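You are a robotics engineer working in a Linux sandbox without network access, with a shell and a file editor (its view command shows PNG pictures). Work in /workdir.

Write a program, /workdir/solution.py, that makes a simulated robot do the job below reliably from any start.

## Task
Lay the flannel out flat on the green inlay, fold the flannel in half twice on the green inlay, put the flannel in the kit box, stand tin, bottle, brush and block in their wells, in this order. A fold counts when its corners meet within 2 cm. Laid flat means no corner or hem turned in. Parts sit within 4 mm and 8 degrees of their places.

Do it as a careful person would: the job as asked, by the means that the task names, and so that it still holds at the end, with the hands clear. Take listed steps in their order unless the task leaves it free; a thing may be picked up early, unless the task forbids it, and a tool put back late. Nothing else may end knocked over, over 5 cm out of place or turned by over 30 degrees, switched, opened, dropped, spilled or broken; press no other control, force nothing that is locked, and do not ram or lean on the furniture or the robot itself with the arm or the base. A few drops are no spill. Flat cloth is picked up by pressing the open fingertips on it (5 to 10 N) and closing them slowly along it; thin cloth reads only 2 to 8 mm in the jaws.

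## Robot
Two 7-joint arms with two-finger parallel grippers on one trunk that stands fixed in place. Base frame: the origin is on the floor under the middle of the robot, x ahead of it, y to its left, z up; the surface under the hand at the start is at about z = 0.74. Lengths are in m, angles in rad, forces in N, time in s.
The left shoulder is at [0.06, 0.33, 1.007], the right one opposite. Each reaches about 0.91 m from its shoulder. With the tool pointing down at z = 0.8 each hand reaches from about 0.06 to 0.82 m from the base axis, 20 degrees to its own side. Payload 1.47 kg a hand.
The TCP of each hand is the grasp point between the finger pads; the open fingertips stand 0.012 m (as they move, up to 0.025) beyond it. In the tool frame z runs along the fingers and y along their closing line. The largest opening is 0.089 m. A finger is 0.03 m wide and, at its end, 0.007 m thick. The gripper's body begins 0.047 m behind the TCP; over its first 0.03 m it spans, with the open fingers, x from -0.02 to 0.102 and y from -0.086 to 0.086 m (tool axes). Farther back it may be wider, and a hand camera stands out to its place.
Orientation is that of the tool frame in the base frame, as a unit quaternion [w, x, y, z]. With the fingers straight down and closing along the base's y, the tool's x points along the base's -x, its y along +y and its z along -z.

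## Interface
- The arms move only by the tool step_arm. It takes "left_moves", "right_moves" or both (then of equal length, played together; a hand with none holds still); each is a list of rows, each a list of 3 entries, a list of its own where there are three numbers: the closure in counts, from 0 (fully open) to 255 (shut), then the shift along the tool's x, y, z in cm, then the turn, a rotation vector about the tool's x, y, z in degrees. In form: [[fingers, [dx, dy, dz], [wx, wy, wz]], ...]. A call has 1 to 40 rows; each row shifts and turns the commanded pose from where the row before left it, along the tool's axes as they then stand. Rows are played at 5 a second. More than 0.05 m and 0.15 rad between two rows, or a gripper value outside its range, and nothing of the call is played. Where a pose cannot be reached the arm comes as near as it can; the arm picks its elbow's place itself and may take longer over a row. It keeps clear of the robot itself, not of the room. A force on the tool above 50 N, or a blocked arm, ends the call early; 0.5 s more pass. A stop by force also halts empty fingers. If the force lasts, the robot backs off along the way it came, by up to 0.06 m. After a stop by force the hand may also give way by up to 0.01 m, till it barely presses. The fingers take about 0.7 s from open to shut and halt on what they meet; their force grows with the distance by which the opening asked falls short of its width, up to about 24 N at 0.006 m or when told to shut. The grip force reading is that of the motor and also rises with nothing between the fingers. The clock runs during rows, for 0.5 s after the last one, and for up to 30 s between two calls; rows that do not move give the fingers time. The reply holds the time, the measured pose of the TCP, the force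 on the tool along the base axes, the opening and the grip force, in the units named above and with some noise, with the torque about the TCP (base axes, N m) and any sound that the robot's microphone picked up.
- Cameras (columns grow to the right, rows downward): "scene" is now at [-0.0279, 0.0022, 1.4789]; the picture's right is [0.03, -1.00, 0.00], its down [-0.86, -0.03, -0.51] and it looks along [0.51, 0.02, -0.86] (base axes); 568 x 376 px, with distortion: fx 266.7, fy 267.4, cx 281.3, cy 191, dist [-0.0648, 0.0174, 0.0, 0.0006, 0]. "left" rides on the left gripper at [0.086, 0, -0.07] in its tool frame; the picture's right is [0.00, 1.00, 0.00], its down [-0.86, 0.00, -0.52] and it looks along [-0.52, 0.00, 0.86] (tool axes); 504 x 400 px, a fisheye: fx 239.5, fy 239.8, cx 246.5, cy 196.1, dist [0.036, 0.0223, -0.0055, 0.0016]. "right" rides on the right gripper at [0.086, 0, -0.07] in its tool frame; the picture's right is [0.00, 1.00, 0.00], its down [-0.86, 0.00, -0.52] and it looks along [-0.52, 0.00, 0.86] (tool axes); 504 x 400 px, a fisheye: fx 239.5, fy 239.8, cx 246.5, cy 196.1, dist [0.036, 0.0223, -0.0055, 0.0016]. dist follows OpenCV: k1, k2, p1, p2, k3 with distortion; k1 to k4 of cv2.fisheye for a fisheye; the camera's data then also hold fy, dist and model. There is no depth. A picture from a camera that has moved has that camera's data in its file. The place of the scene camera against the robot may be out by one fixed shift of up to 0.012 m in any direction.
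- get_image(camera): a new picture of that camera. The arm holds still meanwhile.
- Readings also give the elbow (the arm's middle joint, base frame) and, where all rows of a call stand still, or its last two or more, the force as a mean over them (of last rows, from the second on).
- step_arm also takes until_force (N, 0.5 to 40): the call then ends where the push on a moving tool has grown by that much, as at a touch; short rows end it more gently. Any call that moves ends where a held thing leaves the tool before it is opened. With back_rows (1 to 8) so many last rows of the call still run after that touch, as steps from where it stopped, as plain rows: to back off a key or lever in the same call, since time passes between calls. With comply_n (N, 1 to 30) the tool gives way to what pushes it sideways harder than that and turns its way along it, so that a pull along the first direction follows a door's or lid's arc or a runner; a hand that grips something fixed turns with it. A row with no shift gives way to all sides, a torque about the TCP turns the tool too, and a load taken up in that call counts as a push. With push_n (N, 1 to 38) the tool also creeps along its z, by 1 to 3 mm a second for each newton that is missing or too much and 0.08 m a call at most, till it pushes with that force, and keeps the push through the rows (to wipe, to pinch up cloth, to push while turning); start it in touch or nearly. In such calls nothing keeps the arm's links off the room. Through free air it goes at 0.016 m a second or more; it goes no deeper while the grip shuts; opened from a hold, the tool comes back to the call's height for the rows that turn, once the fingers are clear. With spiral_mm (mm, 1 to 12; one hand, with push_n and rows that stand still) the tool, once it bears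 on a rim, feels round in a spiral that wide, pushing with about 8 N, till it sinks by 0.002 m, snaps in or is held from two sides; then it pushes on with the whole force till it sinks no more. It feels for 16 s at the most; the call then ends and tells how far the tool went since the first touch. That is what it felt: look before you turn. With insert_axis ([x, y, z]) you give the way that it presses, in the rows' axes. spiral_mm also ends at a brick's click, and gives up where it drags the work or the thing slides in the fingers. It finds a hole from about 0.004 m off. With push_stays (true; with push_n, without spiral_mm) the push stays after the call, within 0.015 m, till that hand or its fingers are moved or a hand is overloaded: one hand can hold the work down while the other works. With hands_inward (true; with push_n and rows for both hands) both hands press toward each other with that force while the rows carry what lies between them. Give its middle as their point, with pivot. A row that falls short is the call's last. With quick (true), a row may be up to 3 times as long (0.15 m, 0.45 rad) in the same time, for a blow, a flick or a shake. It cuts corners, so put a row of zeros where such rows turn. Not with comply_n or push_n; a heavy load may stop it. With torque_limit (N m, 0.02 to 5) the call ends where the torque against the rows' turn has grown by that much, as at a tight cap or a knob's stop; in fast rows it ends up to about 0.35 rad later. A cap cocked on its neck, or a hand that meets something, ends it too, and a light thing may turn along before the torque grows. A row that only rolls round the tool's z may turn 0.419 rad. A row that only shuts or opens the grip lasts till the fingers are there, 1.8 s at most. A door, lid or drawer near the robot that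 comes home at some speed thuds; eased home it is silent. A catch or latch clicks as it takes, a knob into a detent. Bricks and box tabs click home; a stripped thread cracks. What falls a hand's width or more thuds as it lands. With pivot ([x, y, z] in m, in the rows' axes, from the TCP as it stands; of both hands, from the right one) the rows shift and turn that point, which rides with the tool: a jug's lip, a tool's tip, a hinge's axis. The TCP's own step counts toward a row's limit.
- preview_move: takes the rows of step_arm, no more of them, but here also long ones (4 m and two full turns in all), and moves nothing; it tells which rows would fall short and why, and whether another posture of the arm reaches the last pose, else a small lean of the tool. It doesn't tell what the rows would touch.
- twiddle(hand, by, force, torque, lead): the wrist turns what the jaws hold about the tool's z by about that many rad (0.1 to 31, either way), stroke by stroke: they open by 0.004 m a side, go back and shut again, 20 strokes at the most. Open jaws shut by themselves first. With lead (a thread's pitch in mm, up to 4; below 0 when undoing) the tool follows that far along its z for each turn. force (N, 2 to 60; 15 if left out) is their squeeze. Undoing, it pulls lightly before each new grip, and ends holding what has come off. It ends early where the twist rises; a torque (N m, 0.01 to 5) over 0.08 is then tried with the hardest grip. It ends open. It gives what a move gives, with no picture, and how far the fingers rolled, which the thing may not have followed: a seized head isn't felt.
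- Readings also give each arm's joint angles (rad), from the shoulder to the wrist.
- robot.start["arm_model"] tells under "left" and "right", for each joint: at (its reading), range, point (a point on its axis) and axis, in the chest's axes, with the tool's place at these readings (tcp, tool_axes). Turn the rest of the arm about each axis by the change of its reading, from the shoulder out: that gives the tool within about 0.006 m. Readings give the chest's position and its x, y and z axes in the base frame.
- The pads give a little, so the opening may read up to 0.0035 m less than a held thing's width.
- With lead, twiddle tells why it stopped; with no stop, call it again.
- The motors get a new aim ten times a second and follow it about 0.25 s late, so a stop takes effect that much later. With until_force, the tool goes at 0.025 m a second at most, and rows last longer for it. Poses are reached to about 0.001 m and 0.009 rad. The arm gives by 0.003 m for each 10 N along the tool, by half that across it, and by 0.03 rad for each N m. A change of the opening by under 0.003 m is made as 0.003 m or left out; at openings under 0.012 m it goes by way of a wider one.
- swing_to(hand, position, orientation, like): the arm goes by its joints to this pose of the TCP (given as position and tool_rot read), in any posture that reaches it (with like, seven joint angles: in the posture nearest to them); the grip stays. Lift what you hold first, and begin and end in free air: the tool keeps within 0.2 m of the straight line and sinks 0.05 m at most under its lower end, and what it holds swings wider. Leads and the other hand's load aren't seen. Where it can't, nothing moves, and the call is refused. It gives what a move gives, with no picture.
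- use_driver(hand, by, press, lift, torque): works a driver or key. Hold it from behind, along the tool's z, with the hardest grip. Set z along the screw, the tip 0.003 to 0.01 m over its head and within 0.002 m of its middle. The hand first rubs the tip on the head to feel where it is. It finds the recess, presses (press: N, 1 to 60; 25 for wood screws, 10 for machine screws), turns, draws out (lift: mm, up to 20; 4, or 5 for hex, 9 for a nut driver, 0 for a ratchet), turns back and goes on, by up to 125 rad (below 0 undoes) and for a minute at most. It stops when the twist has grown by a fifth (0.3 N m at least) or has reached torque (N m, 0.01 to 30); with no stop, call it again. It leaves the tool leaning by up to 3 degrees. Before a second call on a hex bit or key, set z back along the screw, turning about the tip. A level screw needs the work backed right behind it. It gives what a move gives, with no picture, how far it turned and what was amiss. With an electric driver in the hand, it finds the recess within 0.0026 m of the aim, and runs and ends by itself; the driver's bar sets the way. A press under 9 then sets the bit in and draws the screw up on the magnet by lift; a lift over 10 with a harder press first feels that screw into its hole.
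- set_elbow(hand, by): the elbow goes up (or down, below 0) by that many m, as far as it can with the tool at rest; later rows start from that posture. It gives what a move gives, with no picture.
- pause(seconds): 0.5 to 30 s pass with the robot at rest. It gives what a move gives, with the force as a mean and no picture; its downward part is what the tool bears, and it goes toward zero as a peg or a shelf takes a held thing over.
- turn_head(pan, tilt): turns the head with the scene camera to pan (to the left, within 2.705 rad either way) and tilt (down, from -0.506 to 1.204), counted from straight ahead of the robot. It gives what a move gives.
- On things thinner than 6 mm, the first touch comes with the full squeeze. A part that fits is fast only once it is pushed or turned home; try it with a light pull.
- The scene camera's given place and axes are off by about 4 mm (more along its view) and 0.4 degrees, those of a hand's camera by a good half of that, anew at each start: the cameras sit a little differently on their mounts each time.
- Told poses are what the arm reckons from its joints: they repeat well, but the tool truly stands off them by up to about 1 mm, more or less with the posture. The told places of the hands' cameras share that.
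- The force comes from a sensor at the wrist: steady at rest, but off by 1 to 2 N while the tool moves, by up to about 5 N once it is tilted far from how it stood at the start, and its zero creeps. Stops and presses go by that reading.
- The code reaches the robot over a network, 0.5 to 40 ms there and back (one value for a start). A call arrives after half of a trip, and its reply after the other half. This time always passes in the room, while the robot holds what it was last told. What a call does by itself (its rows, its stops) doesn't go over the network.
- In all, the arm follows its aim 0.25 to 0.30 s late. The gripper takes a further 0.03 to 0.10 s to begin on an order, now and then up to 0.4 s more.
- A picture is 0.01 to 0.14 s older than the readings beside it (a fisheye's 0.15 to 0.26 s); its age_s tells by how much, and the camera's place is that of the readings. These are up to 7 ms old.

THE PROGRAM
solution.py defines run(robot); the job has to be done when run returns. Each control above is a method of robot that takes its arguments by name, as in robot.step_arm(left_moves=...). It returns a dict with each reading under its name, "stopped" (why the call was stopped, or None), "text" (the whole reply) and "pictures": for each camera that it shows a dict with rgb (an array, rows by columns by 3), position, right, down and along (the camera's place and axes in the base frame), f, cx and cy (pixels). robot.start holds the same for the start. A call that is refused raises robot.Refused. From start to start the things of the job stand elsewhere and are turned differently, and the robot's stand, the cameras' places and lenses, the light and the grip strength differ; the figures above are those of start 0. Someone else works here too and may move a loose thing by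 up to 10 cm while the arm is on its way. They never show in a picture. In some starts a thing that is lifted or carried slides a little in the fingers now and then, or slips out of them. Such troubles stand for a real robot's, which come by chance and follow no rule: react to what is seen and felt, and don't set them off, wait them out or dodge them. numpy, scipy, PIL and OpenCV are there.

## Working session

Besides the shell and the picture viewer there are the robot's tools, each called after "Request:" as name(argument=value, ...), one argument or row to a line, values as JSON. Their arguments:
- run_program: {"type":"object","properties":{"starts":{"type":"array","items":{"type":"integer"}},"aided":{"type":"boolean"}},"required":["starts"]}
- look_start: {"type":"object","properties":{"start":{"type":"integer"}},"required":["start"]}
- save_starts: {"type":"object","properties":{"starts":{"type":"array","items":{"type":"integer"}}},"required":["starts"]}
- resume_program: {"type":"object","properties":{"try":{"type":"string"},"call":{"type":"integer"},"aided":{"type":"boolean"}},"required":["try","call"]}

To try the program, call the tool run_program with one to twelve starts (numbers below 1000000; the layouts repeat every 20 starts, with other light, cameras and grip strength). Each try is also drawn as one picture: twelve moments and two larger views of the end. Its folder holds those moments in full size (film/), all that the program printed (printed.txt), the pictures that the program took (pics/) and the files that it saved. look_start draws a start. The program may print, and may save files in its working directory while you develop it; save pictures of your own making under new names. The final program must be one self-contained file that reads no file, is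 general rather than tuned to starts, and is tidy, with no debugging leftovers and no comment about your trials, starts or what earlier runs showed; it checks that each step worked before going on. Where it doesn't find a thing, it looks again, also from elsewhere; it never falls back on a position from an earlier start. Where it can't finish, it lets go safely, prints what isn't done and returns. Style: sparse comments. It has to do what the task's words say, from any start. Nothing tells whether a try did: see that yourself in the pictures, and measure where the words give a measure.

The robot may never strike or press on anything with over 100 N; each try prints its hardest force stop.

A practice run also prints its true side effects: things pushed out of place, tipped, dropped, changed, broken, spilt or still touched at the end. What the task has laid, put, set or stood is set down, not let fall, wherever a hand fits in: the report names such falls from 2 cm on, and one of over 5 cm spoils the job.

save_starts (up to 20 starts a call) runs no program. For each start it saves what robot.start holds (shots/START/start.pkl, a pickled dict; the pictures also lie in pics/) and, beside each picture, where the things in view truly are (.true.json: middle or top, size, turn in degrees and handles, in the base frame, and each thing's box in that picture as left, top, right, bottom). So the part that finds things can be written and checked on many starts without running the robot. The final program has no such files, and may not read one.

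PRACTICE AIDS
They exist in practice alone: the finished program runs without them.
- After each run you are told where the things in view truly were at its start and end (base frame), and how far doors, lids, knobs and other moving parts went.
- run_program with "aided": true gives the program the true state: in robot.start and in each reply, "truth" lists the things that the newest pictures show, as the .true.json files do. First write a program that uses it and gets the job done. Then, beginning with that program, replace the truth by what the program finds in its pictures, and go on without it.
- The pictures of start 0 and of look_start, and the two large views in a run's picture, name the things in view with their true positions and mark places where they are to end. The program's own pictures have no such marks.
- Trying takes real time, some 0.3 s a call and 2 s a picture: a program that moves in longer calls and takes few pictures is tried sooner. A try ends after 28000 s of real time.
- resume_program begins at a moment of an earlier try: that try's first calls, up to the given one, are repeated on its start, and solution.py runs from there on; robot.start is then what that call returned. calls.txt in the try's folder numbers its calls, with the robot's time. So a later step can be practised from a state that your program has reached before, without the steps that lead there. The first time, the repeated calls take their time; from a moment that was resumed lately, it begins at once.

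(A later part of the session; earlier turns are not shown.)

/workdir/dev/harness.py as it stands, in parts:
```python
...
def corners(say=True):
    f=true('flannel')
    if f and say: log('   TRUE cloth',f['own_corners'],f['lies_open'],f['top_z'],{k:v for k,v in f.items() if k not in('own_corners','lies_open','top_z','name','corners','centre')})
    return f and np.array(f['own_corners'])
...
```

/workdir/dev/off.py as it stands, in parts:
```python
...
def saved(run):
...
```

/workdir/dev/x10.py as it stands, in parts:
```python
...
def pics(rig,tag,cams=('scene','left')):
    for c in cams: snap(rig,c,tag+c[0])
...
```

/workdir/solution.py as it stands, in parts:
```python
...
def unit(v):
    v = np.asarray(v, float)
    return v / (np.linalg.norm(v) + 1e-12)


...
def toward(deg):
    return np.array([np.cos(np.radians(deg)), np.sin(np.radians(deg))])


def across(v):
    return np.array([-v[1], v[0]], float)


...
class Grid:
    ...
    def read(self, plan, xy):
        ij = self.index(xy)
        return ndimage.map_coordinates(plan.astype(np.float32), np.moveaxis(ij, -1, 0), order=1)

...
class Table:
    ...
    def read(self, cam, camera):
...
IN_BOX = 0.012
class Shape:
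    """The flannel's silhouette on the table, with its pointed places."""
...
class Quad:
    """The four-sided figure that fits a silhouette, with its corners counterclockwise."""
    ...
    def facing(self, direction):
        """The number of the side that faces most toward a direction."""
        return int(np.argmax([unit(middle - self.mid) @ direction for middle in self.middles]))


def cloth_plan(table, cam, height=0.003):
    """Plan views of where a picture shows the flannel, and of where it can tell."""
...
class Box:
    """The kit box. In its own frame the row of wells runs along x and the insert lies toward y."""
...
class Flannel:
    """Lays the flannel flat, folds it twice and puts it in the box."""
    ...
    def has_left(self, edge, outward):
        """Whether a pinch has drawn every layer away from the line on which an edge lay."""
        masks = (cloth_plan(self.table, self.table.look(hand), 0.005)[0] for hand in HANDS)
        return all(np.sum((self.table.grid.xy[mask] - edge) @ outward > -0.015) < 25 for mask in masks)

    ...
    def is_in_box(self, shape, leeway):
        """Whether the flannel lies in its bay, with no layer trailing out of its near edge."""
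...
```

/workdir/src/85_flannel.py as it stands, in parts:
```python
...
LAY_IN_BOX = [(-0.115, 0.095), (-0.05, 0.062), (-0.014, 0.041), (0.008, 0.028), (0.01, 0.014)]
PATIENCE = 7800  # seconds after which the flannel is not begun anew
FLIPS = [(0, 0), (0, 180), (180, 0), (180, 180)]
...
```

```bash
cd /workdir; ls -la --time-style=full-iso -d runs/06[5-9]* runs/07* | awk '{print $7,$9}' | head -60; head -20 runs/071_start47/calls.txt | cut -c1-200; head -12 runs/071_start47/log.txt | cut -c1-200; cat dev/x14.py; for s in 107 104 97; do grep -nE "NOTE (bunch|fold2)" -B12 -A3 runs/072_start$s/log.txt | grep -E "^[0-9]+.#|NOTE" | cut -c1-150 | tail -16; done; ls runs/072_start107 runs/072_start107/pics | head -30
```

```text
23:11:29.805307168 runs/065_start84
23:08:58.789301648 runs/065_start85
23:13:10.573310851 runs/065_start86
23:06:07.789295398 runs/065_start87
22:55:43.717272589 runs/065_start88
23:11:05.193306268 runs/065_start89
23:09:31.101302829 runs/065_start90
22:58:40.053279034 runs/065_start91
23:05:07.893293209 runs/065_start92
23:04:19.129291427 runs/065_start93
23:03:51.361290412 runs/065_start94
22:52:14.885264956 runs/065_start95
00:02:54.577419914 runs/066_start47
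00:02:54.669419917 runs/067_start47
00:02:54.769419921 runs/068_start47
00:02:54.865419924 runs/069_start47
00:02:54.957419928 runs/070_start47
01:23:01.389595599 runs/071_start47
01:13:47.589575358 runs/072_start100
00:59:09.573543267 runs/072_start101
01:20:06.741589215 runs/072_start102
01:13:27.193574612 runs/072_start103
00:59:14.549543449 runs/072_start104
00:55:44.581535775 runs/072_start105
01:10:50.057568869 runs/072_start106
00:52:14.833528109 runs/072_start107
01:19:22.661587604 runs/072_start96
00:54:05.117532139 runs/072_start97
01:08:08.317562958 runs/072_start98
01:02:53.257551442 runs/072_start99
1 3.9 s swing_to
2 8.4 s swing_to
3 9.7 s step_arm
4 11.3 s step_arm
5 11.3 s get_image
6 13.7 s step_arm
7 13.7 s get_image
8 15.5 s step_arm
9 15.5 s get_image
10 17.8 s step_arm
11 17.9 s get_image
12 21.3 s swing_to
13 21.3 s get_image
14 23.7 s step_arm
15 23.7 s get_image
16 25.4 s step_arm
17 25.5 s get_image
18 27.4 s step_arm
19 29.2 s step_arm
20 29.2 s get_image
# 1 step_arm  t=227.6 (2)   r [0.4003, -0.2403, 0.9901] F[-0.3, -0.9, 0.1] w0.0403/0.1
# 2 step_arm  t=228.7 (2)   l [0.412, 0.1496, 0.9164] F[0.0, 0.0, -0.1] w0.0403/0.1
# 3 get_image left t=None (1)  
VIEW 3 area 0.27 sides [170, 150, 153, 162] diag [222, 227] blunt 5 stray 4 | open 0.25 d [8, 18, 10, 11, 12, 16] 
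C before xy 18 [[407, 224, 11], [406, 217, 8], [403, 235, 8], [411, 231, 3]] top 0.767
# 4 step_arm  t=231.2 (4)   l [0.5073, 0.2056, 0.8634] F[0.2, 0.0, -0.1] w0.0624/0.0 r [0.5073, 0.0907, 0.8654] F[-0.3, -0.8, 0.0] w0.0619/0.1
# 5 get_image left t=None (1)  
# 6 get_image right t=None (2)  
# 7 step_arm  t=232.9 (6)   l [0.508, 0.2055, 0.7702] F[0.0, 0.1, 0.2] w0.0624/0.1 r [0.5067, 0.0896, 0.7704] F[-0.2, -0.8, -0.1] w0.0619/0.0
# 8 step_arm  t=235.2 (20)   l [0.5095, 0.2032, 0.7699] F[-1.5, -0.2, 11.4] w0.0239/1.8 r [0.5099, 0.0932, 0.771] F[0.1, -0.5, 10.0] w0.0231/1.3
# 9 step_arm  t=236.1 (7)   l [0.5081, 0.2046, 0.7718] F[0.0, -0.2, 0.0] w0.0231/0.0 r [0.5081, 0.092, 0.7717] F[0.4, -1.0, 2.2] w0.0225/0.4
   SHORT {'left': 0.006, 'right': 0.008} ["left joints allow a turn about the tool's z of: [5.411, -1.92]", "right joints allow a turn about the tool's z of: [1.396, -5.934]"] [0.119, 0.316, 0.086, 2.
V=variant(); LIMIT=3000
_ov=Flannel.overview
def overview(self,*a,**k):
    if STATE.get('flat') and time.time()-STATE['t0']>LIMIT: raise Trouble('time')
    return _ov(self,*a,**k)
Flannel.overview=overview
_fl=Flannel.flatten
def flatten(self,s):
    STATE['flat']=True; s=_fl(self,s); STATE['flat']=False
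    if true('flannel'): C=np.array(true('flannel')['own_corners']); log('NOTE flat',round(time.time()-STATE['t0']),C)
    if time.time()-STATE['t0']>LIMIT-200: raise Trouble('time')
    return s
Flannel.flatten=flatten
wrapm(Pincers,'choose',lambda s,p,paths,pinches=(None,),*a:list(pinches)==[None] and log('NOTE',p[0] and ('E%d'%(p[0][0][3]) if p[0][0][3] else 'flat')))
wrapm(Pincers,'gather',lambda s,r,t:log('NOTE gather',STATE['n'],r,[s.rig.width(h) for h in HANDS]))
wrapm(Scene,'box_moved',lambda s,r,*a:log('NOTE boxmoved',STATE['n'],r),'bm')
def spread_mm():
    f=true('flannel')
    if not f: return ''
    C=np.array(f['own_corners']); return 'xy %.0f 3d %.0f'%tuple(1e3*max(norm((a-b)[:k]) for a in C for b in C) for k in(2,3)),np.round(1e3*(C-C.mean(0)*(1,1,0)-(0,0,.74))).astype(int).tolist()
wrapm(Flannel,'fold_twice',lambda s,r,*a:log('NOTE fold2',*spread_mm(),'stagger %.2f'%s.stagger(r)))
wrapm(Flannel,'square_up',lambda s,r,*a:log('NOTE jog',*spread_mm(),'stagger %.2f'%s.stagger(r)))
wrapm(Flannel,'is_in_box',lambda s,r,*a:log('NOTE box',*spread_mm(),r))
_pa=Flannel.put_away
def put_away(self):
    log('variant',V); save_state(self.scene)
    try: _pa(self)
    except Trouble as e:
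        log('NOTE trouble',repr(e)); STATE['flat']=False; self.hands.abandon(self.home); raise
    log('NOTE items',round(time.time()-STATE['t0']))
Flannel.put_away=put_away
_stow=Stower.stow
def stow(self,kind):
    if time.time()-STATE['t0']>LIMIT+200: raise Trouble('time')
    return _stow(self,kind)
Stower.stow=stow
wrapm(Pincers,'bunch',lambda s,r,t:log('NOTE bunch',STATE['n'],r,[s.rig.width(h) for h in HANDS]))
_sa=Stower.stow_all
def stow_all(self):
    if V%2==0 and time.time()-STATE['t0']<LIMIT-600:
        self.table.park('left'); self.scene.survey(NAMES); th=self.scene.inspect(KINDS[0]); plan=self.plan_lay(th); log('NOTE topple',bool(plan))
        if plan and self.pick(th,*plan[0]):
            held=self.in_hand(th); self.carry(held,plan[1],0.0); self.set_down(held)
    return _sa(self)
Stower.stow_all=stow_all
166-# 129 get_image left t=None (2)  
168:NOTE fold2 xy 10 3d 10 [[-1, 1, 8], [5, 2, 1], [-1, 1, 2], [-3, -4, 3]] stagger 0.32
169-# 130 step_arm  t=247.5 (3)   l [0.3984, 0.4609, 0.9891] F[-0.2, 0.1, -0.5] w0.0402/0.1
170-# 131 step_arm  t=249.3 (3)   r [0.3665, -0.1948, 0.9519] F[0.6, 0.3, -0.1] w0.0889/0.0
171-# 132 get_image right t=None (2)  
172-# 133 step_arm  t=252.7 (5)   l [0.5103, 0.2073, 0.8628] F[-0.1, -0.4, -0.3] w0.062/0.2 r [0.5061, 0.0907, 0.8652] F[0.6, 0.5, 0.0] w0.0624/0.1
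173-# 134 get_image left t=None (2)  
174-# 135 get_image right t=None (1)  
175-# 136 step_arm  t=254.4 (5)   l [0.5097, 0.207, 0.7703] F[0.2, -0.2, -0.1] w0.062/0.1 r [0.5063, 0.092, 0.7695] F[0.6, 0.9, 0.1] w0.0624/0.1
176-# 137 step_arm  t=257.8 (33)   l [0.513, 0.2052, 0.7709] F[0.2, -0.3, 11.0] w0.0238/2.2 r [0.509, 0.0962, 0.7707] F[0.7, 1.1, 10.5] w0.025/0.9
177-# 138 step_arm  t=258.8 (9)   l [0.5096, 0.2057, 0.7721] F[0.4, -0.2, 0.2] w0.0226/0.2 r [0.5068, 0.0942, 0.7713] F[1.0, 1.4, 2.8] w0.0246/0.0
179-# 139 step_arm  t=265.3 (47)   l [0.5096, 0.2059, 0.8019] F[-0.1, -0.5, -0.2] w0.0062/7.3 r [0.5063, 0.094, 0.8002] F[0.6, 0.6, -0.3] w0.0043/23.0
180:NOTE bunch 139 True [0.0062, 0.0043]
181-# 140 step_arm  t=269.4 (44)   l [0.2931, -0.0832, 0.938] F[-0.1, -0.2, -0.1] w0.0062/7.7 r [0.2833, -0.1911, 0.9374] F[0.9, 0.5, -0.3] w0.0043/22
182-# 141 get_image right t=None (2)  
183-NOTE boxmoved 141 False
207-# 159 get_image left t=None (1)  
209:NOTE fold2 xy 10 3d 19 [[4, 5, 2], [2, -1, 20], [-2, -2, 4], [-4, -1, 3]] stagger 0.44
210-# 160 step_arm  t=308.8 (3)   l [0.3985, 0.4105, 0.9898] F[0.1, -0.5, 0.0] w0.0409/0.1
211-# 161 step_arm  t=310.3 (3)   r [0.3229, -0.287, 0.9522] F[0.0, -0.6, 0.4] w0.0889/0.1
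212-# 162 get_image right t=None (1)  
213-# 163 step_arm  t=313.4 (6)   l [0.5123, 0.1691, 0.8635] F[0.1, -0.4, 0.0] w0.0616/0.1 r [0.5057, 0.0525, 0.8623] F[-0.3, -0.2, 0.3] w0.0623/0.1
214-# 164 get_image left t=None (1)  
215-# 165 get_image right t=None (1)  
216-# 166 step_arm  t=314.9 (5)   l [0.511, 0.1696, 0.7693] F[-0.1, 0.0, -0.1] w0.0616/0.1 r [0.5063, 0.0536, 0.7697] F[-0.5, 0.0, 0.4] w0.0623/0.0
217-# 167 step_arm  t=317.9 (28)   l [0.5133, 0.1676, 0.7706] F[-1.7, -0.6, 11.0] w0.0227/1.5 r [0.5069, 0.058, 0.7697] F[-1.7, -0.2, 9.9] w0.0217/1.8
218-# 168 step_arm  t=318.8 (8)   l [0.5112, 0.1685, 0.7725] F[0.1, -0.2, 0.3] w0.0224/0.0 r [0.5064, 0.0558, 0.7706] F[0.0, -0.2, 0.8] w0.0206/0.0
220-# 169 step_arm  t=321.0 (25)   l [0.511, 0.169, 0.8024] F[0.3, -0.5, -0.2] w0.0046/27.6 r [0.5065, 0.0559, 0.8009] F[-0.1, -0.2, 0.6] w0.0035/27.9
221:NOTE bunch 169 True [0.0046, 0.0035]
222-# 170 step_arm  t=325.6 (61)   l [0.2526, -0.184, 0.9383] F[0.2, 0.0, 0.0] w0.0046/28.1 r [0.2449, -0.2949, 0.9378] F[-0.5, -0.3, 0.5] w0.0035/27.
223-# 171 get_image right t=None (2)  
224-NOTE boxmoved 171 False
194-# 150 get_image left t=None (2)  
196:NOTE fold2 xy 13 3d 15 [[-1, 0, 14], [7, 1, 1], [1, -1, 2], [-6, 1, 6]] stagger 0.43
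197-# 151 step_arm  t=278.0 (3)   l [0.3988, 0.4599, 0.9894] F[0.3, 0.0, -0.4] w0.0404/0.0
198-# 152 step_arm  t=279.7 (3)   r [0.3755, -0.1928, 0.9524] F[0.6, -0.8, -0.9] w0.0888/0.0
199-# 153 get_image right t=None (1)  
200-# 154 step_arm  t=283.0 (6)   l [0.5104, 0.1879, 0.8646] F[1.2, -0.2, 1.0] w0.062/0.1 r [0.506, 0.0729, 0.8635] F[0.6, 0.5, -0.4] w0.062/0.0
201-# 155 get_image left t=None (1)  
202-# 156 get_image right t=None (1)  
203-# 157 step_arm  t=284.6 (5)   l [0.5092, 0.1887, 0.7683] F[1.3, -0.4, 1.0] w0.062/0.1 r [0.5074, 0.0719, 0.7694] F[0.3, 0.8, -0.5] w0.062/0.1
204-# 158 step_arm  t=287.2 (28)   l [0.5108, 0.1874, 0.7706] F[-0.7, -0.5, 10.5] w0.0216/2.1 r [0.5073, 0.0766, 0.7699] F[-1.2, 1.8, 9.7] w0.0216/1.6
205-# 159 step_arm  t=288.1 (10)   l [0.5095, 0.1879, 0.7737] F[1.2, -0.5, 1.0] w0.0208/0.4 r [0.5073, 0.0729, 0.7705] F[0.6, 0.9, 0.1] w0.0208/0.0
207-# 160 step_arm  t=290.1 (23)   l [0.5101, 0.188, 0.8036] F[1.5, -0.4, 0.9] w0.0068/20.0 r [0.5073, 0.0731, 0.8005] F[0.5, 0.5, -0.3] w0.004/27.4
208:NOTE bunch 160 True [0.0068, 0.004]
209-# 161 step_arm  t=294.1 (49)   l [0.2998, -0.0832, 0.937] F[1.2, 0.0, 0.8] w0.0068/20.1 r [0.2936, -0.1952, 0.9372] F[0.5, 0.6, -0.7] w0.004/27.8
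210-# 162 get_image right t=None (2)  
211-NOTE boxmoved 162 False
runs/072_start107:
calls.txt
film
film.png
log.txt
p005_cal.pkl
p007_cal.pkl
p009_cal.pkl
p011_cal.pkl
p013_cal.pkl
p015_cal.pkl
p017_cal.pkl
p020_cal.pkl
p022_cal.pkl
p024_cal.pkl
p026_cal.pkl
p028_cal.pkl
p030_cal.pkl
p032_cal.pkl
p035_survey.pkl
p037_survey.pkl
p039_survey.pkl
p042_over.pkl
p044_close.pkl
p051_cone.pkl
p053_close.pkl
p063_over.pkl
p065_close.pkl
p066_close.pkl
p077_over.pkl
```

```bash
cd /workdir && ls -la --time-style=full-iso runs/071_start47 | head -40; sed -n 12,40p runs/071_start47/log.txt | cut -c1-160; ls -lt /tmp/*.py /tmp/*.png | head -12; sed -n 60,94p src/50_cloth.py
```

```text
total 4104
drwxr-xr-x   4 agent agent   4096 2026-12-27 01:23:01.389595599 +0000 .
drwxr-xr-x 229 agent agent  12288 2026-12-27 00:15:59.137448589 +0000 ..
-rw-r--r--   1 agent agent   2923 1970-01-01 00:00:00.000000000 +0000 calls.txt
drwxr-xr-x   2 agent agent   4096 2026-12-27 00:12:49.841441670 +0000 film
-rw-r--r--   1 agent agent 960050 1970-01-01 00:00:00.000000000 +0000 film.png
-rw-r--r--   1 agent agent   2729 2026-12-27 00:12:22.097440656 +0000 log.txt
-rw-r--r--   1 agent agent 610254 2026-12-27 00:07:06.851811725 +0000 p003_over.pkl
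-rw-r--r--   1 agent agent 610388 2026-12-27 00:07:12.510256397 +0000 p005_hover.pkl
-rw-r--r--   1 agent agent 610389 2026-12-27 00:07:14.182992668 +0000 p006_hover.pkl
-rw-r--r--   1 agent agent 610217 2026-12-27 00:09:55.341814712 +0000 p012_hover.pkl
-rw-r--r--   1 agent agent 611005 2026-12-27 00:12:21.999831680 +0000 p019_over.pkl
drwxr-xr-x   2 agent agent   4096 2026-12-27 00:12:21.972823702 +0000 pics
-rw-r--r--   1 agent agent    487 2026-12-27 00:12:22.097440656 +0000 printed.txt
-rw-r--r--   1 agent agent 134520 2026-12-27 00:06:59.218916850 +0000 solution.py
-rw-r--r--   1 agent agent   1376 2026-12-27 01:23:01.393566523 +0000 state.pkl
   SHORT {'left': 0.006, 'right': 0.008} ["left joints allow a turn about the tool's z of: [5.411, -1.92]", "right joints allow a turn about the tool's z of: [1
# 10 step_arm  t=242.6 (64)   l [0.5077, 0.2039, 0.8022] F[0.1, -0.2, 0.1] w0.0053/20.9 r [0.5068, 0.0916, 0.8006] F[-0.3, -0.8, -0.2] w0.0053/21.0
NOTE bunch 10 True [0.0053, 0.0053]
# 11 step_arm  t=246.6 (61)   l [0.2918, -0.0834, 0.938] F[0.3, -0.1, 0.4] w0.0053/20.4 r [0.2824, -0.1928, 0.9378] F[-0.9, -0.8, -0.6] w0.0053/21.0
# 12 get_image right t=None (2)  
# 13 step_arm  t=249.7 (51)   l [0.3928, -0.0917, 0.8095] F[-0.3, -0.2, 0.2] w0.0053/21.0 r [0.385, -0.2015, 0.8088] F[-0.6, -0.9, -0.4] w0.0053/21.0
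# 14 step_arm  t=251.8 (33)   l [0.4177, -0.0944, 0.7854] F[0.3, -0.1, 4.7] w0.0053/20.9 r [0.4063, -0.2025, 0.7828] F[-0.3, -1.0, -0.2] w0.0053/21.2
# 15 step_arm  t=255.9 (46)   l [0.4487, -0.0988, 0.7726] F[0.1, 0.2, 0.3] w0.0685/0.1 r [0.4396, -0.2022, 0.771] F[-0.7, -1.0, 2.1] w0.068/0.5
# 16 step_arm  t=257.0 (7)   l [0.4486, -0.0979, 0.8525] F[0.1, 0.2, 0.0] w0.0685/0.0 r [0.4393, -0.2027, 0.8505] F[-0.1, -1.1, -0.2] w0.0676/0.0
INTO_BOX 16 True
# 17 step_arm  t=259.4 (4)   l [0.3981, 0.4602, 0.9902] F[0.1, 0.1, 0.0] w0.0403/0.1
# 18 step_arm  t=261.7 (4)   r [0.33, -0.1471, 0.9562] F[-0.5, -1.0, -0.2] w0.0403/0.0
# 19 get_image right t=None (2)  
VIEW 19 area 0.24 sides [175, 142, 157, 133] diag [224, 207] blunt 12 stray 14 | open 0.23 d [13, 20, 11, 14, 16, 14] 
C box xy 20 [[346, -70, 15], [337, -80, 15], [333, -60, 15], [334, -68, 8]] top 0.778
INBOX True [0.083, 0.095]
-rw-r--r-- 1 agent agent    1065 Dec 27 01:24 /tmp/e11.py
-rw-r--r-- 1 agent agent    4197 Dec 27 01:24 /tmp/e10.py
-rw-r--r-- 1 agent agent    1929 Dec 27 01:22 /tmp/bh.py
-rw-r--r-- 1 agent agent 2137816 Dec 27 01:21 /tmp/a.png
-rw-r--r-- 1 agent agent    1130 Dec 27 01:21 /tmp/ib.py
-rw-r--r-- 1 agent agent     813 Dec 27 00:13 /tmp/sg2.py
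-rw-r--r-- 1 agent agent     470 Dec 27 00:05 /tmp/sg.py
-rw-r--r-- 1 agent agent    6319 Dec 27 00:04 /tmp/e9.py
-rw-r--r-- 1 agent agent     621 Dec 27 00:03 /tmp/mv.py
-rw-r--r-- 1 agent agent     969 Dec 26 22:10 /tmp/t.py
-rw-r--r-- 1 agent agent     553 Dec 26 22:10 /tmp/e5.py
-rw-r--r-- 1 agent agent    1506 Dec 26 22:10 /tmp/e4.py
            part = line[np.linspace(0.9 * i + 0.1 * j, 0.1 * i + 0.9 * j, 60).astype(int) % len(line)]
            normal = np.linalg.svd(part - part.mean(0))[2][1]
            edges.append(np.r_[normal, normal @ part.mean(0)])
        pairs = np.stack([np.roll(edges, 1, 0), edges], 1)
        self.corners = np.array([np.linalg.lstsq(pair[:, :2], pair[:, 2], rcond=None)[0] for pair in pairs])
        following = np.roll(self.corners, -1, 0)
        self.mid, self.middles = self.corners.mean(0), (self.corners + following) / 2
        self.sides = np.linalg.norm(following - self.corners, axis=1)
        self.diagonals = np.linalg.norm(self.corners[:2] - self.corners[2:], axis=1)
        ways = (following - self.corners) / self.sides[:, None]
        self.outward = np.array([unit(way) for way in np.roll(ways, 1, 0) - ways])
        self.gaps = np.array([np.linalg.norm(line - corner, axis=1).min() for corner in self.corners])
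        self.blunt = self.gaps.max()
        self.stray = np.abs(line @ np.array(edges)[:, :2].T - np.array(edges)[:, 2]).min(1).max()

    def corner_at(self, xy):
        return int(np.argmin(np.linalg.norm(self.corners - xy, axis=1)))

    def facing(self, direction):
        """The number of the side that faces most toward a direction."""
        return int(np.argmax([unit(middle - self.mid) @ direction for middle in self.middles]))


def cloth_plan(table, cam, height=0.003):
    """Plan views of where a picture shows the flannel, and of where it can tell."""
    grid, z = table.grid, table.z + height
    sure = (cam.blue < -0.52) & (cam.red > 0.2) & (cam.red < 0.56) & (cam.value > 25) & ~cam.hidden
    likely = (cam.red > 0.19) & (cam.blue < -0.2) & (cam.value > 12) & ~cam.hidden
    sure, likely = (grid.warp(cam, image, z) > 0.5 for image in (sure, likely))
    on_inlay = np.all((grid.xy > table.low + 0.006) & (grid.xy < table.high - 0.006), -1) & (height < IN_BOX)
    pale = likely & shrink(grow(shrink(sure, 3), 10), 8)
    sure = largest(grow(shrink(sure, 1), 2) | pale) & (sure | pale)
    mask = sure | (likely & on_inlay & grow(sure, 5))
    mask = ndimage.binary_fill_holes(shrink(grow(mask, 1.5), 1.5))
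    return largest(mask), grid.warp(cam, cam.hidden, z, 1.0) < 0.5
```

```bash
cd /workdir && sed -i 's/^PATIENCE = 7800/PATIENCE = 7500/' src/85_flannel.py && cat src/*.py > solution.py && cat > /tmp/undef.py <<'EOF'
import ast,builtins,symtable,sys
src=open('/workdir/solution.py').read()
ns={}; exec(compile(src,'solution.py','exec'),ns)
def walk(t):
    for s in t.get_symbols():
        if s.is_global() and s.is_referenced() and s.get_name() not in ns and not hasattr(builtins,s.get_name()): print('UNDEF',s.get_name(),t.get_name())
    for c in t.get_children(): walk(c)
walk(symtable.symtable(src,'s','exec'))
tree=ast.parse(src)
defs={n.name for n in ast.walk(tree) if isinstance(n,(ast.FunctionDef,ast.ClassDef))}|{k for k in ns if k.isupper()}
used={n.id for n in ast.walk(tree) if isinstance(n,ast.Name) and isinstance(n.ctx,ast.Load)}|{n.attr for n in ast.walk(tree) if isinstance(n,ast.Attribute)}
print('unused',sorted(defs-used))
EOF
python /tmp/undef.py; cat /tmp/ib.py; grep -nE "open\(|truth|pickle|imwrite|print\(" solution.py
```

```text
UNDEF kind top
unused ['__init__']
exec(open('/workdir/dev/off.py').read())
ims=[];lb=[]
for run in sum([sorted(glob.glob('runs/'+g)) for g in sys.argv[1].split(',')],[]):
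    L=open(run+'/log.txt').read().split('\n')
    for i,l in enumerate(L):
        if l.startswith('INBOX') and not L[i-2].startswith('INBOX'):
            v=[x for x in L[:i] if x.startswith('VIEW')]; n=int(v[-1].split()[1]); n0=int(v[-2].split()[1])
            if float(l.split('[')[1].split(',')[1][:-1])>0.2: continue
            t,rd=saved(run)
            for nn in (n0,n):
                c=rd(nn); s=Shape(t.grid,cloth_plan(t,c,0.012)[0])
                box=Box(*pickle.load(open(run+'/state.pkl','rb'))['box']); bay=box.world(Box.BAY) if nn==n else s.mid
                g=Grid(bay-0.13,bay+0.13,0.00085); im=plan_img(g,c,0.754 if nn==n else .748)
                for k,q in enumerate(c.C): cv2.circle(im,ppx(g,q),3,(0,0,255),1); cv2.putText(im,str(k),np.add(ppx(g,q),4),0,0.4,(255,0,0))
                for q in s.line: cv2.circle(im,ppx(g,q),0,(0,0,0),1)
                ims.append(im); lb.append(run[5:]+' top %.3f yaw %d'%(c.fl['top_z'],box.yaw))
sheet(ims,6,'/tmp/a.png',lb,1)
2129:            if not lines or not self.is_open(shape) or Quad(shape).blunt > HOOK + 0.002:
2140:    def wipe_open(self, shape, quad, k):
2164:                self.wipe_open(shape, quad, quad.corner_at(place))
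2193:            if not self.is_open(shape):
2214:    def is_open(self, shape):
2241:                if self.is_open(shape):
2243:                    if self.is_open(shape) and self.is_flat(shape, 1 + 0.08 * remedies):
2246:                if self.is_open(shape) and shape.area > 0.82 * SIDE ** 2:
2463:                        print('The corners of the flannel may not meet within 2 cm')
2487:        print('Nothing is done:', trouble)
2497:        print('Not put away: %s (%s)' % (', '.join(todo), trouble))
```

```bash
cd /workdir && grep -n "for kind in" solution.py | head -5; cat > /tmp/hl.py <<'EOF'
exec(open('/workdir/dev/off.py').read())
t,rd=saved('runs/072_start107')
class F: pass
f=F(); f.table=t; pics={'left':rd(134),'right':rd(135)}; t.look=lambda h:pics[h]
s=Shape(t.grid,cloth_plan(t,rd(129),0.006)[0]); q=Quad(s); k=q.facing(toward(180)); e=unit(q.corners[k]-q.corners[k-3]); back=across(e); print(back,q.middles[k])
for d in (0,0.012,0.016,0.02,0.03): print(d,Flannel.has_left(f,q.middles[k]+d*back,back))
for r,n in (('072_start107',None),('072_start104',None),('072_start103',None),('072_start101',None),('072_start105',None),('072_start97',None),('072_start99',None),('072_start96',None),('072_start100',None)):
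    run='runs/'+r; L=open(run+'/log.txt').read().split('\n'); i=[i for i,l in enumerate(L) if l.startswith('INBOX')][0]
    n=int([x for x in L[:i] if x.startswith('VIEW')][-1].split()[1]); t,rd=saved(run)
    fl=Flannel.__new__(Flannel); fl.scene=F(); fl.scene.box=Box(*pickle.load(open(run+'/state.pkl','rb'))['box'])
    print(r,fl.is_in_box(Shape(t.grid,cloth_plan(t,rd(n),IN_BOX)[0]),1.0))
EOF
python /tmp/hl.py
```

```text
922:NAMES = [kind.name for kind in KINDS]
1133:            for kind in KINDS:
1232:        things += [self.seat(kind) for kind in KINDS if kind.name in self.stowed]
1518:            for kind in KINDS:
1522:            for kind in [kind for kind in KINDS if not scene.is_seated(kind, cams)]:
[-0.99945739  0.03293825] [0.40107085 0.14878777]
0 False
0.012 False
0.016 False
0.02 True
0.03 True
072_start107 True
072_start104 True
072_start103 True
072_start101 True
072_start105 True
072_start97 True
072_start99 False
072_start96 False
072_start100 True
```

Request:
run_program(
  starts=[108,109,110,111,112,113,114,115,116,117,118,119],
  aided=false,
)

```text
start 108: the program ran to its end; ended at 987 s after 499 calls; force stops 0; side effects: none; picture: runs/073_start108/film.png
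truly, at the start (base frame, m): flannel middle [0.505, 0.189, 0.755], its own corners [[0.61, 0.185, 0.741], [0.507, 0.177, 0.741], [0.357, 0.114, 0.741], [0.549, 0.271, 0.741]], 30% lying open; green inlay top [0.52, 0.2, 0.74], turned -90.0 degrees; kit box top [0.423, -0.146, 0.746], turned -177.0 degrees; kit box middle [0.425, -0.179, 0.755], turned -177.0 degrees; polish tin middle [0.626, -0.235, 0.763], turned 130.0 degrees; cleaner bottle middle [0.721, -0.258, 0.751], turned -88.0 degrees; round brush middle [0.633, -0.134, 0.773], turned -20.0 degrees; buffing block middle [0.63, -0.048, 0.776], turned 11.0 degrees; small goods board middle [0.644, -0.16, 0.743], turned -88.0 degrees
truly, at the end (base frame, m): flannel middle [0.431, -0.142, 0.753], its own corners [[0.368, -0.067, 0.748], [0.354, -0.072, 0.747], [0.354, -0.069, 0.752], [0.353, -0.075, 0.751]], 23% lying open; green inlay top [0.52, 0.2, 0.74], turned -90.0 degrees; kit box top [0.432, -0.143, 0.746], turned 180.0 degrees; kit box middle [0.432, -0.176, 0.755], turned 180.0 degrees; polish tin middle [0.499, -0.272, 0.765], turned 118.0 degrees; cleaner bottle middle [0.449, -0.272, 0.784], turned -134.0 degrees; round brush middle [0.403, -0.272, 0.775], turned -35.0 degrees; buffing block middle [0.357, -0.273, 0.778], turned 1.0 degrees; small goods board middle [0.644, -0.16, 0.743], turned -88.0 degrees; purple t-shirt middle [0.513, 0.78, 0.772], its own corners (two of the hem, then the upper outer ends) [[0.434, 0.775, 0.741], [0.506, 0.784, 0.741], [0.562, 0.681, 0.741], [0.458, 0.856, 0.741]], the middle of its top edge [0.597, 0.757, 0.745], 20% lying open

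start 109: the program ran to its end; ended at 1242 s after 623 calls; force stops 0; side effects: none; picture: runs/073_start109/film.png
truly, at the start (base frame, m): flannel middle [0.455, 0.167, 0.756], its own corners [[0.557, 0.209, 0.741], [0.467, 0.186, 0.741], [0.318, 0.086, 0.741], [0.462, 0.243, 0.741]], 29% lying open; green inlay top [0.52, 0.2, 0.74], turned -90.0 degrees; kit box top [0.442, -0.126, 0.746], turned -167.0 degrees; kit box middle [0.449, -0.158, 0.755], turned -167.0 degrees; polish tin middle [0.657, -0.292, 0.762], turned 2.0 degrees; cleaner bottle middle [0.714, -0.059, 0.751], turned 91.0 degrees; round brush middle [0.669, -0.108, 0.773], turned -78.0 degrees; buffing block middle [0.64, -0.06, 0.776], turned -90.0 degrees; small goods board middle [0.64, -0.16, 0.743], turned -90.0 degrees
truly, at the end (base frame, m): flannel middle [0.442, -0.123, 0.753], its own corners [[0.36, -0.062, 0.747], [0.368, -0.068, 0.763], [0.353, -0.075, 0.75], [0.365, -0.066, 0.757]], 22% lying open; green inlay top [0.52, 0.2, 0.74], turned -90.0 degrees; kit box top [0.445, -0.123, 0.746], turned -168.0 degrees; kit box middle [0.452, -0.156, 0.755], turned -168.0 degrees; polish tin middle [0.537, -0.236, 0.765], turned -18.0 degrees; cleaner bottle middle [0.488, -0.248, 0.784], turned 145.0 degrees; round brush middle [0.444, -0.256, 0.775], turned -41.0 degrees; buffing block middle [0.398, -0.266, 0.778], turned -78.0 degrees; small goods board middle [0.64, -0.16, 0.743], turned -90.0 degrees; purple t-shirt middle [0.513, 0.78, 0.772], its own corners (two of the hem, then the upper outer ends) [[0.434, 0.775, 0.741], [0.506, 0.784, 0.741], [0.562, 0.681, 0.741], [0.458, 0.856, 0.741]], the middle of its top edge [0.597, 0.757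, 0.745], 20% lying open

start 110: the program ran to its end; ended at 1146 s after 599 calls; force stops 0; side effects: none; picture: runs/073_start110/film.png
truly, at the start (base frame, m): flannel middle [0.427, 0.09, 0.756], its own corners [[0.538, 0.131, 0.741], [0.437, 0.096, 0.74], [0.265, 0.012, 0.741], [0.469, 0.143, 0.741]], 29% lying open; green inlay top [0.52, 0.15, 0.74], turned -90.0 degrees; kit box top [0.39, -0.259, 0.746], turned -88.0 degrees; kit box middle [0.423, -0.258, 0.755], turned -88.0 degrees; polish tin middle [0.684, -0.258, 0.761], turned 31.0 degrees; cleaner bottle middle [0.578, -0.162, 0.767], turned -46.0 degrees; round brush middle [0.651, -0.161, 0.773], turned -169.0 degrees; buffing block middle [0.587, -0.048, 0.752], turned 43.0 degrees; small goods board middle [0.64, -0.21, 0.743], turned -90.0 degrees
truly, at the end (base frame, m): flannel middle [0.385, -0.258, 0.755], its own corners [[0.308, -0.187, 0.752], [0.306, -0.252, 0.75], [0.326, -0.18, 0.76], [0.306, -0.194, 0.754]], 21% lying open; green inlay top [0.52, 0.15, 0.74], turned -90.0 degrees; kit box top [0.392, -0.258, 0.746], turned -88.0 degrees; kit box middle [0.425, -0.256, 0.755], turned -88.0 degrees; polish tin middle [0.52, -0.188, 0.765], turned 65.0 degrees; cleaner bottle middle [0.521, -0.238, 0.784], turned -85.0 degrees; round brush middle [0.522, -0.283, 0.775], turned -97.0 degrees; buffing block middle [0.525, -0.327, 0.778], turned 92.0 degrees; small goods board middle [0.64, -0.21, 0.743], turned -90.0 degrees; purple t-shirt middle [0.513, 0.73, 0.772], its own corners (two of the hem, then the upper outer ends) [[0.434, 0.725, 0.741], [0.506, 0.734, 0.741], [0.562, 0.631, 0.741], [0.458, 0.806, 0.741]], the middle of its top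 edge [0.597, 0.707, 0.745], 20% lying open

start 111: the program ran to its end; ended at 758 s after 400 calls; force stops 0; side effects: none; picture: runs/073_start111/film.png
truly, at the start (base frame, m): flannel middle [0.434, 0.065, 0.753], its own corners [[0.536, 0.112, 0.741], [0.43, 0.108, 0.741], [0.288, -0.005, 0.741], [0.454, 0.14, 0.741]], 31% lying open; green inlay top [0.47, 0.15, 0.74], turned -90.0 degrees; kit box top [0.402, -0.179, 0.746], turned 168.0 degrees; kit box middle [0.395, -0.211, 0.755], turned 168.0 degrees; polish tin middle [0.576, -0.279, 0.763], turned 9.0 degrees; cleaner bottle middle [0.656, -0.347, 0.751], turned -87.0 degrees; round brush middle [0.597, -0.185, 0.773], turned -55.0 degrees; buffing block middle [0.577, -0.129, 0.776], turned -87.0 degrees; small goods board middle [0.582, -0.229, 0.743], turned -87.0 degrees
truly, at the end (base frame, m): flannel middle [0.406, -0.177, 0.751], its own corners [[0.345, -0.087, 0.748], [0.353, -0.091, 0.747], [0.356, -0.102, 0.77], [0.339, -0.094, 0.756]], 24% lying open; green inlay top [0.47, 0.15, 0.74], turned -90.0 degrees; kit box top [0.403, -0.178, 0.746], turned 168.0 degrees; kit box middle [0.396, -0.21, 0.755], turned 168.0 degrees; polish tin middle [0.441, -0.319, 0.765], turned -5.0 degrees; cleaner bottle middle [0.392, -0.308, 0.784], turned 137.0 degrees; round brush middle [0.348, -0.298, 0.775], turned -128.0 degrees; buffing block middle [0.302, -0.289, 0.778], turned 78.0 degrees; small goods board middle [0.582, -0.229, 0.743], turned -87.0 degrees; purple t-shirt middle [0.463, 0.73, 0.772], its own corners (two of the hem, then the upper outer ends) [[0.384, 0.725, 0.741], [0.456, 0.734, 0.741], [0.512, 0.631, 0.741], [0.408, 0.806, 0.741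]], the middle of its top edge [0.547, 0.707, 0.745], 20% lying open

start 112: the program ran to its end; ended at 748 s after 405 calls; force stops 0; side effects: none; picture: runs/073_start112/film.png
truly, at the start (base frame, m): flannel middle [0.398, 0.149, 0.757], its own corners [[0.516, 0.167, 0.741], [0.432, 0.135, 0.741], [0.255, 0.083, 0.741], [0.426, 0.242, 0.741]], 30% lying open; green inlay top [0.47, 0.15, 0.74], turned -90.0 degrees; kit box top [0.371, -0.123, 0.746], turned 167.0 degrees; kit box middle [0.363, -0.155, 0.755], turned 167.0 degrees; polish tin middle [0.566, -0.096, 0.763], turned -178.0 degrees; cleaner bottle middle [0.658, -0.305, 0.751], turned -89.0 degrees; round brush middle [0.64, -0.157, 0.77], turned 175.0 degrees; buffing block middle [0.519, -0.16, 0.752], turned 164.0 degrees; small goods board middle [0.59, -0.21, 0.743], turned -90.0 degrees
truly, at the end (base frame, m): flannel middle [0.367, -0.121, 0.754], its own corners [[0.316, -0.039, 0.756], [0.322, -0.027, 0.75], [0.311, -0.026, 0.748], [0.316, -0.042, 0.751]], 23% lying open; green inlay top [0.47, 0.15, 0.74], turned -90.0 degrees; kit box top [0.371, -0.124, 0.746], turned 167.0 degrees; kit box middle [0.363, -0.156, 0.755], turned 167.0 degrees; polish tin middle [0.405, -0.265, 0.765], turned 140.0 degrees; cleaner bottle middle [0.355, -0.254, 0.784], turned -178.0 degrees; round brush middle [0.312, -0.243, 0.775], turned 116.0 degrees; buffing block middle [0.267, -0.232, 0.778], turned 166.0 degrees; small goods board middle [0.59, -0.21, 0.743], turned -90.0 degrees; purple t-shirt middle [0.463, 0.73, 0.772], its own corners (two of the hem, then the upper outer ends) [[0.384, 0.725, 0.741], [0.456, 0.734, 0.741], [0.512, 0.631, 0.741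], [0.408, 0.806, 0.741]], the middle of its top edge [0.547, 0.707, 0.745], 20% lying open

start 113: the program ran to its end; ended at 1351 s after 745 calls; force stops 0; side effects: none; picture: runs/073_start113/film.png
truly, at the start (base frame, m): flannel middle [0.483, 0.134, 0.757], its own corners [[0.59, 0.177, 0.741], [0.493, 0.136, 0.741], [0.321, 0.068, 0.741], [0.536, 0.181, 0.743]], 28% lying open; green inlay top [0.47, 0.2, 0.74], turned -90.0 degrees; kit box top [0.413, -0.137, 0.746], turned 97.0 degrees; kit box middle [0.38, -0.141, 0.755], turned 97.0 degrees; polish tin middle [0.637, -0.204, 0.763], turned 172.0 degrees; cleaner bottle middle [0.631, -0.034, 0.782], turned -97.0 degrees; round brush middle [0.6, -0.102, 0.773], turned -19.0 degrees; buffing block middle [0.556, -0.313, 0.752], turned 156.0 degrees; small goods board middle [0.615, -0.157, 0.743], turned -97.0 degrees
truly, at the end (base frame, m): flannel middle [0.508, 0.206, 0.746], its own corners [[0.415, 0.013, 0.741], [0.539, 0.144, 0.749], [0.592, 0.406, 0.748], [0.357, 0.299, 0.753]], 65% lying open; green inlay top [0.47, 0.2, 0.74], turned -90.0 degrees; kit box top [0.413, -0.137, 0.746], turned 97.0 degrees; kit box middle [0.38, -0.141, 0.755], turned 97.0 degrees; polish tin middle [0.637, -0.204, 0.763], turned 172.0 degrees; cleaner bottle middle [0.631, -0.034, 0.782], turned -97.0 degrees; round brush middle [0.6, -0.102, 0.773], turned -19.0 degrees; buffing block middle [0.556, -0.313, 0.752], turned 156.0 degrees; small goods board middle [0.615, -0.157, 0.743], turned -97.0 degrees; purple t-shirt middle [0.463, 0.78, 0.772], its own corners (two of the hem, then the upper outer ends) [[0.384, 0.775, 0.741], [0.456, 0.784, 0.741], [0.512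, 0.681, 0.741], [0.408, 0.856, 0.741]], the middle of its top edge [0.547, 0.757, 0.745], 20% lying open
Not put away: flannel, tin, bottle, brush, block (the flannel does not lie flat)

start 114: the program ran to its end; ended at 599 s after 319 calls; force stops 0; side effects: none; picture: runs/073_start114/film.png
truly, at the start (base frame, m): flannel middle [0.492, 0.226, 0.758], its own corners [[0.626, 0.231, 0.743], [0.5, 0.22, 0.741], [0.358, 0.161, 0.741], [0.535, 0.275, 0.745]], 26% lying open; green inlay top [0.52, 0.2, 0.74], turned -90.0 degrees; kit box top [0.444, -0.111, 0.746], turned 163.0 degrees; kit box middle [0.435, -0.143, 0.755], turned 163.0 degrees; polish tin middle [0.689, -0.223, 0.761], turned 162.0 degrees; cleaner bottle middle [0.636, -0.279, 0.782], turned 87.0 degrees; round brush middle [0.693, -0.114, 0.77], turned 77.0 degrees; buffing block middle [0.616, -0.092, 0.776], turned 37.0 degrees; small goods board middle [0.645, -0.158, 0.743], turned -91.0 degrees
truly, at the end (base frame, m): flannel middle [0.436, -0.104, 0.755], its own corners [[0.407, -0.01, 0.757], [0.404, -0.014, 0.747], [0.388, -0.014, 0.747], [0.406, -0.013, 0.756]], 21% lying open; green inlay top [0.52, 0.2, 0.74], turned -90.0 degrees; kit box top [0.445, -0.111, 0.746], turned 163.0 degrees; kit box middle [0.435, -0.142, 0.755], turned 163.0 degrees; polish tin middle [0.469, -0.254, 0.765], turned 132.0 degrees; cleaner bottle middle [0.422, -0.239, 0.784], turned 60.0 degrees; round brush middle [0.379, -0.226, 0.775], turned 62.0 degrees; buffing block middle [0.335, -0.212, 0.778], turned -17.0 degrees; small goods board middle [0.645, -0.158, 0.743], turned -91.0 degrees; purple t-shirt middle [0.513, 0.779, 0.772], its own corners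 (two of the hem, then the upper outer ends) [[0.434, 0.775, 0.741], [0.506, 0.783, 0.741], [0.562, 0.681, 0.741], [0.458, 0.856, 0.741]], the middle of its top edge [0.597, 0.757, 0.745], 20% lying open

start 115: the program ran to its end; ended at 1627 s after 917 calls; force stops 0; side effects: none; picture: runs/073_start115/film.png
truly, at the start (base frame, m): flannel middle [0.518, 0.071, 0.756], its own corners [[0.613, 0.136, 0.741], [0.526, 0.082, 0.74], [0.368, -0.017, 0.741], [0.559, 0.121, 0.774]], 27% lying open; green inlay top [0.52, 0.1, 0.74], turned -90.0 degrees; kit box top [0.437, -0.35, 0.746], turned -10.0 degrees; kit box middle [0.443, -0.318, 0.755], turned -10.0 degrees; polish tin middle [0.642, -0.278, 0.763], turned -93.0 degrees; cleaner bottle middle [0.646, -0.397, 0.776], turned 82.0 degrees; round brush middle [0.645, -0.206, 0.773], turned -93.0 degrees; buffing block middle [0.675, -0.127, 0.776], turned -138.0 degrees; small goods board middle [0.644, -0.242, 0.743], turned -93.0 degrees
truly, at the end (base frame, m): flannel middle [0.445, -0.359, 0.754], its own corners [[0.373, -0.306, 0.752], [0.386, -0.283, 0.764], [0.381, -0.266, 0.747], [0.373, -0.292, 0.755]], 24% lying open; green inlay top [0.52, 0.1, 0.74], turned -90.0 degrees; kit box top [0.439, -0.35, 0.746], turned -10.0 degrees; kit box middle [0.444, -0.317, 0.755], turned -10.0 degrees; polish tin middle [0.397, -0.211, 0.765], turned -134.0 degrees; cleaner bottle middle [0.445, -0.218, 0.784], turned 74.0 degrees; round brush middle [0.49, -0.226, 0.775], turned -109.0 degrees; buffing block middle [0.535, -0.234, 0.778], turned 170.0 degrees; small goods board middle [0.644, -0.242, 0.743], turned -93.0 degrees; purple t-shirt middle [0.513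, 0.68, 0.772], its own corners (two of the hem, then the upper outer ends) [[0.434, 0.675, 0.741], [0.506, 0.684, 0.741], [0.562, 0.581, 0.741], [0.458, 0.756, 0.741]], the middle of its top edge [0.597, 0.657, 0.745], 20% lying open

start 116: the program ran to its end; ended at 563 s after 305 calls; force stops 0; side effects: none; picture: runs/073_start116/film.png
truly, at the start (base frame, m): flannel middle [0.481, 0.102, 0.753], its own corners [[0.597, 0.106, 0.741], [0.492, 0.089, 0.74], [0.314, 0.075, 0.741], [0.514, 0.169, 0.741]], 26% lying open; green inlay top [0.57, 0.15, 0.74], turned -90.0 degrees; kit box top [0.467, -0.308, 0.746], turned -17.0 degrees; kit box middle [0.477, -0.276, 0.755], turned -17.0 degrees; polish tin middle [0.676, -0.28, 0.763], turned -107.0 degrees; cleaner bottle middle [0.678, -0.333, 0.782], turned -92.0 degrees; round brush middle [0.683, -0.197, 0.773], turned -92.0 degrees; buffing block middle [0.788, -0.12, 0.752], turned -87.0 degrees; small goods board middle [0.682, -0.233, 0.743], turned -92.0 degrees
truly, at the end (base frame, m): flannel middle [0.467, -0.312, 0.752], its own corners [[0.432, -0.219, 0.764], [0.414, -0.224, 0.751], [0.416, -0.226, 0.758], [0.421, -0.223, 0.761]], 23% lying open; green inlay top [0.57, 0.15, 0.74], turned -90.0 degrees; kit box top [0.466, -0.309, 0.746], turned -17.0 degrees; kit box middle [0.475, -0.278, 0.755], turned -17.0 degrees; polish tin middle [0.44, -0.166, 0.765], turned 173.0 degrees; cleaner bottle middle [0.488, -0.18, 0.784], turned -114.0 degrees; round brush middle [0.531, -0.193, 0.775], turned -125.0 degrees; buffing block middle [0.575, -0.206, 0.778], turned -107.0 degrees; small goods board middle [0.682, -0.233, 0.743], turned -92.0 degrees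; purple t-shirt middle [0.563, 0.73, 0.772], its own corners (two of the hem, then the upper outer ends) [[0.484, 0.725, 0.741], [0.556, 0.734, 0.741], [0.612, 0.631, 0.741], [0.508, 0.806, 0.741]], the middle of its top edge [0.647, 0.707, 0.745], 20% lying open

start 117: the program ran to its end; ended at 569 s after 323 calls; force stops 0; side effects: none; picture: runs/073_start117/film.png
truly, at the start (base frame, m): flannel middle [0.458, 0.144, 0.756], its own corners [[0.544, 0.224, 0.741], [0.467, 0.155, 0.741], [0.346, 0.001, 0.741], [0.445, 0.224, 0.741]], 30% lying open; green inlay top [0.47, 0.15, 0.74], turned -90.0 degrees; kit box top [0.411, -0.145, 0.746], turned 177.0 degrees; kit box middle [0.409, -0.178, 0.755], turned 177.0 degrees; polish tin middle [0.622, -0.252, 0.763], turned -78.0 degrees; cleaner bottle middle [0.567, -0.35, 0.776], turned 133.0 degrees; round brush middle [0.671, -0.147, 0.757], turned 103.0 degrees; buffing block middle [0.594, -0.119, 0.776], turned -78.0 degrees; small goods board middle [0.615, -0.217, 0.743], turned -78.0 degrees
truly, at the end (base frame, m): flannel middle [0.403, -0.144, 0.753], its own corners [[0.349, -0.069, 0.764], [0.338, -0.081, 0.748], [0.332, -0.068, 0.751], [0.345, -0.068, 0.754]], 21% lying open; green inlay top [0.47, 0.15, 0.74], turned -90.0 degrees; kit box top [0.411, -0.145, 0.746], turned 177.0 degrees; kit box middle [0.41, -0.178, 0.755], turned 177.0 degrees; polish tin middle [0.472, -0.278, 0.765], turned -95.0 degrees; cleaner bottle middle [0.422, -0.276, 0.784], turned 136.0 degrees; round brush middle [0.377, -0.274, 0.775], turned 89.0 degrees; buffing block middle [0.331, -0.271, 0.778], turned -93.0 degrees; small goods board middle [0.615, -0.217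, 0.743], turned -78.0 degrees; purple t-shirt middle [0.463, 0.729, 0.772], its own corners (two of the hem, then the upper outer ends) [[0.384, 0.725, 0.741], [0.456, 0.733, 0.741], [0.512, 0.631, 0.741], [0.408, 0.806, 0.741]], the middle of its top edge [0.547, 0.707, 0.745], 20% lying open

start 118: the program ran to its end; ended at 1075 s after 535 calls; force stops 0; side effects: none; picture: runs/073_start118/film.png
truly, at the start (base frame, m): flannel middle [0.451, 0.144, 0.758], its own corners [[0.554, 0.159, 0.741], [0.449, 0.142, 0.741], [0.331, 0.103, 0.766], [0.503, 0.139, 0.782]], 19% lying open; green inlay top [0.47, 0.15, 0.74], turned -90.0 degrees; kit box top [0.354, -0.216, 0.746], turned -81.0 degrees; kit box middle [0.387, -0.211, 0.755], turned -81.0 degrees; polish tin middle [0.59, -0.246, 0.763], turned -90.0 degrees; cleaner bottle middle [0.613, -0.379, 0.751], turned 0.0 degrees; round brush middle [0.604, -0.171, 0.773], turned -18.0 degrees; buffing block middle [0.59, -0.11, 0.776], turned -90.0 degrees; small goods board middle [0.59, -0.21, 0.743], turned -90.0 degrees
truly, at the end (base frame, m): flannel middle [0.352, -0.206, 0.751], its own corners [[0.275, -0.146, 0.761], [0.262, -0.15, 0.75], [0.256, -0.166, 0.752], [0.274, -0.144, 0.752]], 25% lying open; green inlay top [0.47, 0.15, 0.74], turned -90.0 degrees; kit box top [0.353, -0.209, 0.746], turned -82.0 degrees; kit box middle [0.386, -0.205, 0.755], turned -82.0 degrees; polish tin middle [0.473, -0.126, 0.765], turned -6.0 degrees; cleaner bottle middle [0.48, -0.176, 0.784], turned -166.0 degrees; round brush middle [0.486, -0.219, 0.775], turned 34.0 degrees; buffing block middle [0.493, -0.265, 0.778], turned 8.0 degrees; small goods board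 middle [0.59, -0.21, 0.743], turned -90.0 degrees; purple t-shirt middle [0.463, 0.729, 0.772], its own corners (two of the hem, then the upper outer ends) [[0.384, 0.725, 0.741], [0.456, 0.733, 0.741], [0.512, 0.631, 0.741], [0.408, 0.806, 0.741]], the middle of its top edge [0.547, 0.707, 0.745], 20% lying open

start 119: the program ran to its end; ended at 1079 s after 551 calls; force stops 0; side effects: none; picture: runs/073_start119/film.png
truly, at the start (base frame, m): flannel middle [0.483, 0.117, 0.755], its own corners [[0.559, 0.2, 0.741], [0.465, 0.146, 0.741], [0.39, -0.029, 0.741], [0.486, 0.185, 0.741]], 30% lying open; green inlay top [0.52, 0.15, 0.74], turned -90.0 degrees; kit box top [0.414, -0.166, 0.746], turned -85.0 degrees; kit box middle [0.447, -0.163, 0.755], turned -85.0 degrees; polish tin middle [0.64, -0.246, 0.763], turned -90.0 degrees; cleaner bottle middle [0.708, -0.315, 0.751], turned -90.0 degrees; round brush middle [0.63, -0.172, 0.773], turned 149.0 degrees; buffing block middle [0.729, -0.227, 0.752], turned -113.0 degrees; small goods board middle [0.64, -0.21, 0.743], turned -90.0 degrees
truly, at the end (base frame, m): flannel middle [0.421, -0.167, 0.752], its own corners [[0.345, -0.1, 0.762], [0.363, -0.108, 0.747], [0.333, -0.101, 0.753], [0.345, -0.106, 0.757]], 25% lying open; green inlay top [0.52, 0.15, 0.74], turned -90.0 degrees; kit box top [0.415, -0.166, 0.746], turned -86.0 degrees; kit box middle [0.448, -0.164, 0.755], turned -86.0 degrees; polish tin middle [0.54, -0.092, 0.765], turned 16.0 degrees; cleaner bottle middle [0.544, -0.142, 0.784], turned 44.0 degrees; round brush middle [0.546, -0.187, 0.775], turned -137.0 degrees; buffing block middle [0.55, -0.233, 0.778], turned -176.0 degrees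; small goods board middle [0.64, -0.21, 0.743], turned -90.0 degrees; purple t-shirt middle [0.513, 0.729, 0.772], its own corners (two of the hem, then the upper outer ends) [[0.434, 0.725, 0.741], [0.506, 0.733, 0.741], [0.562, 0.631, 0.741], [0.458, 0.806, 0.741]], the middle of its top edge [0.597, 0.707, 0.745], 20% lying open
```

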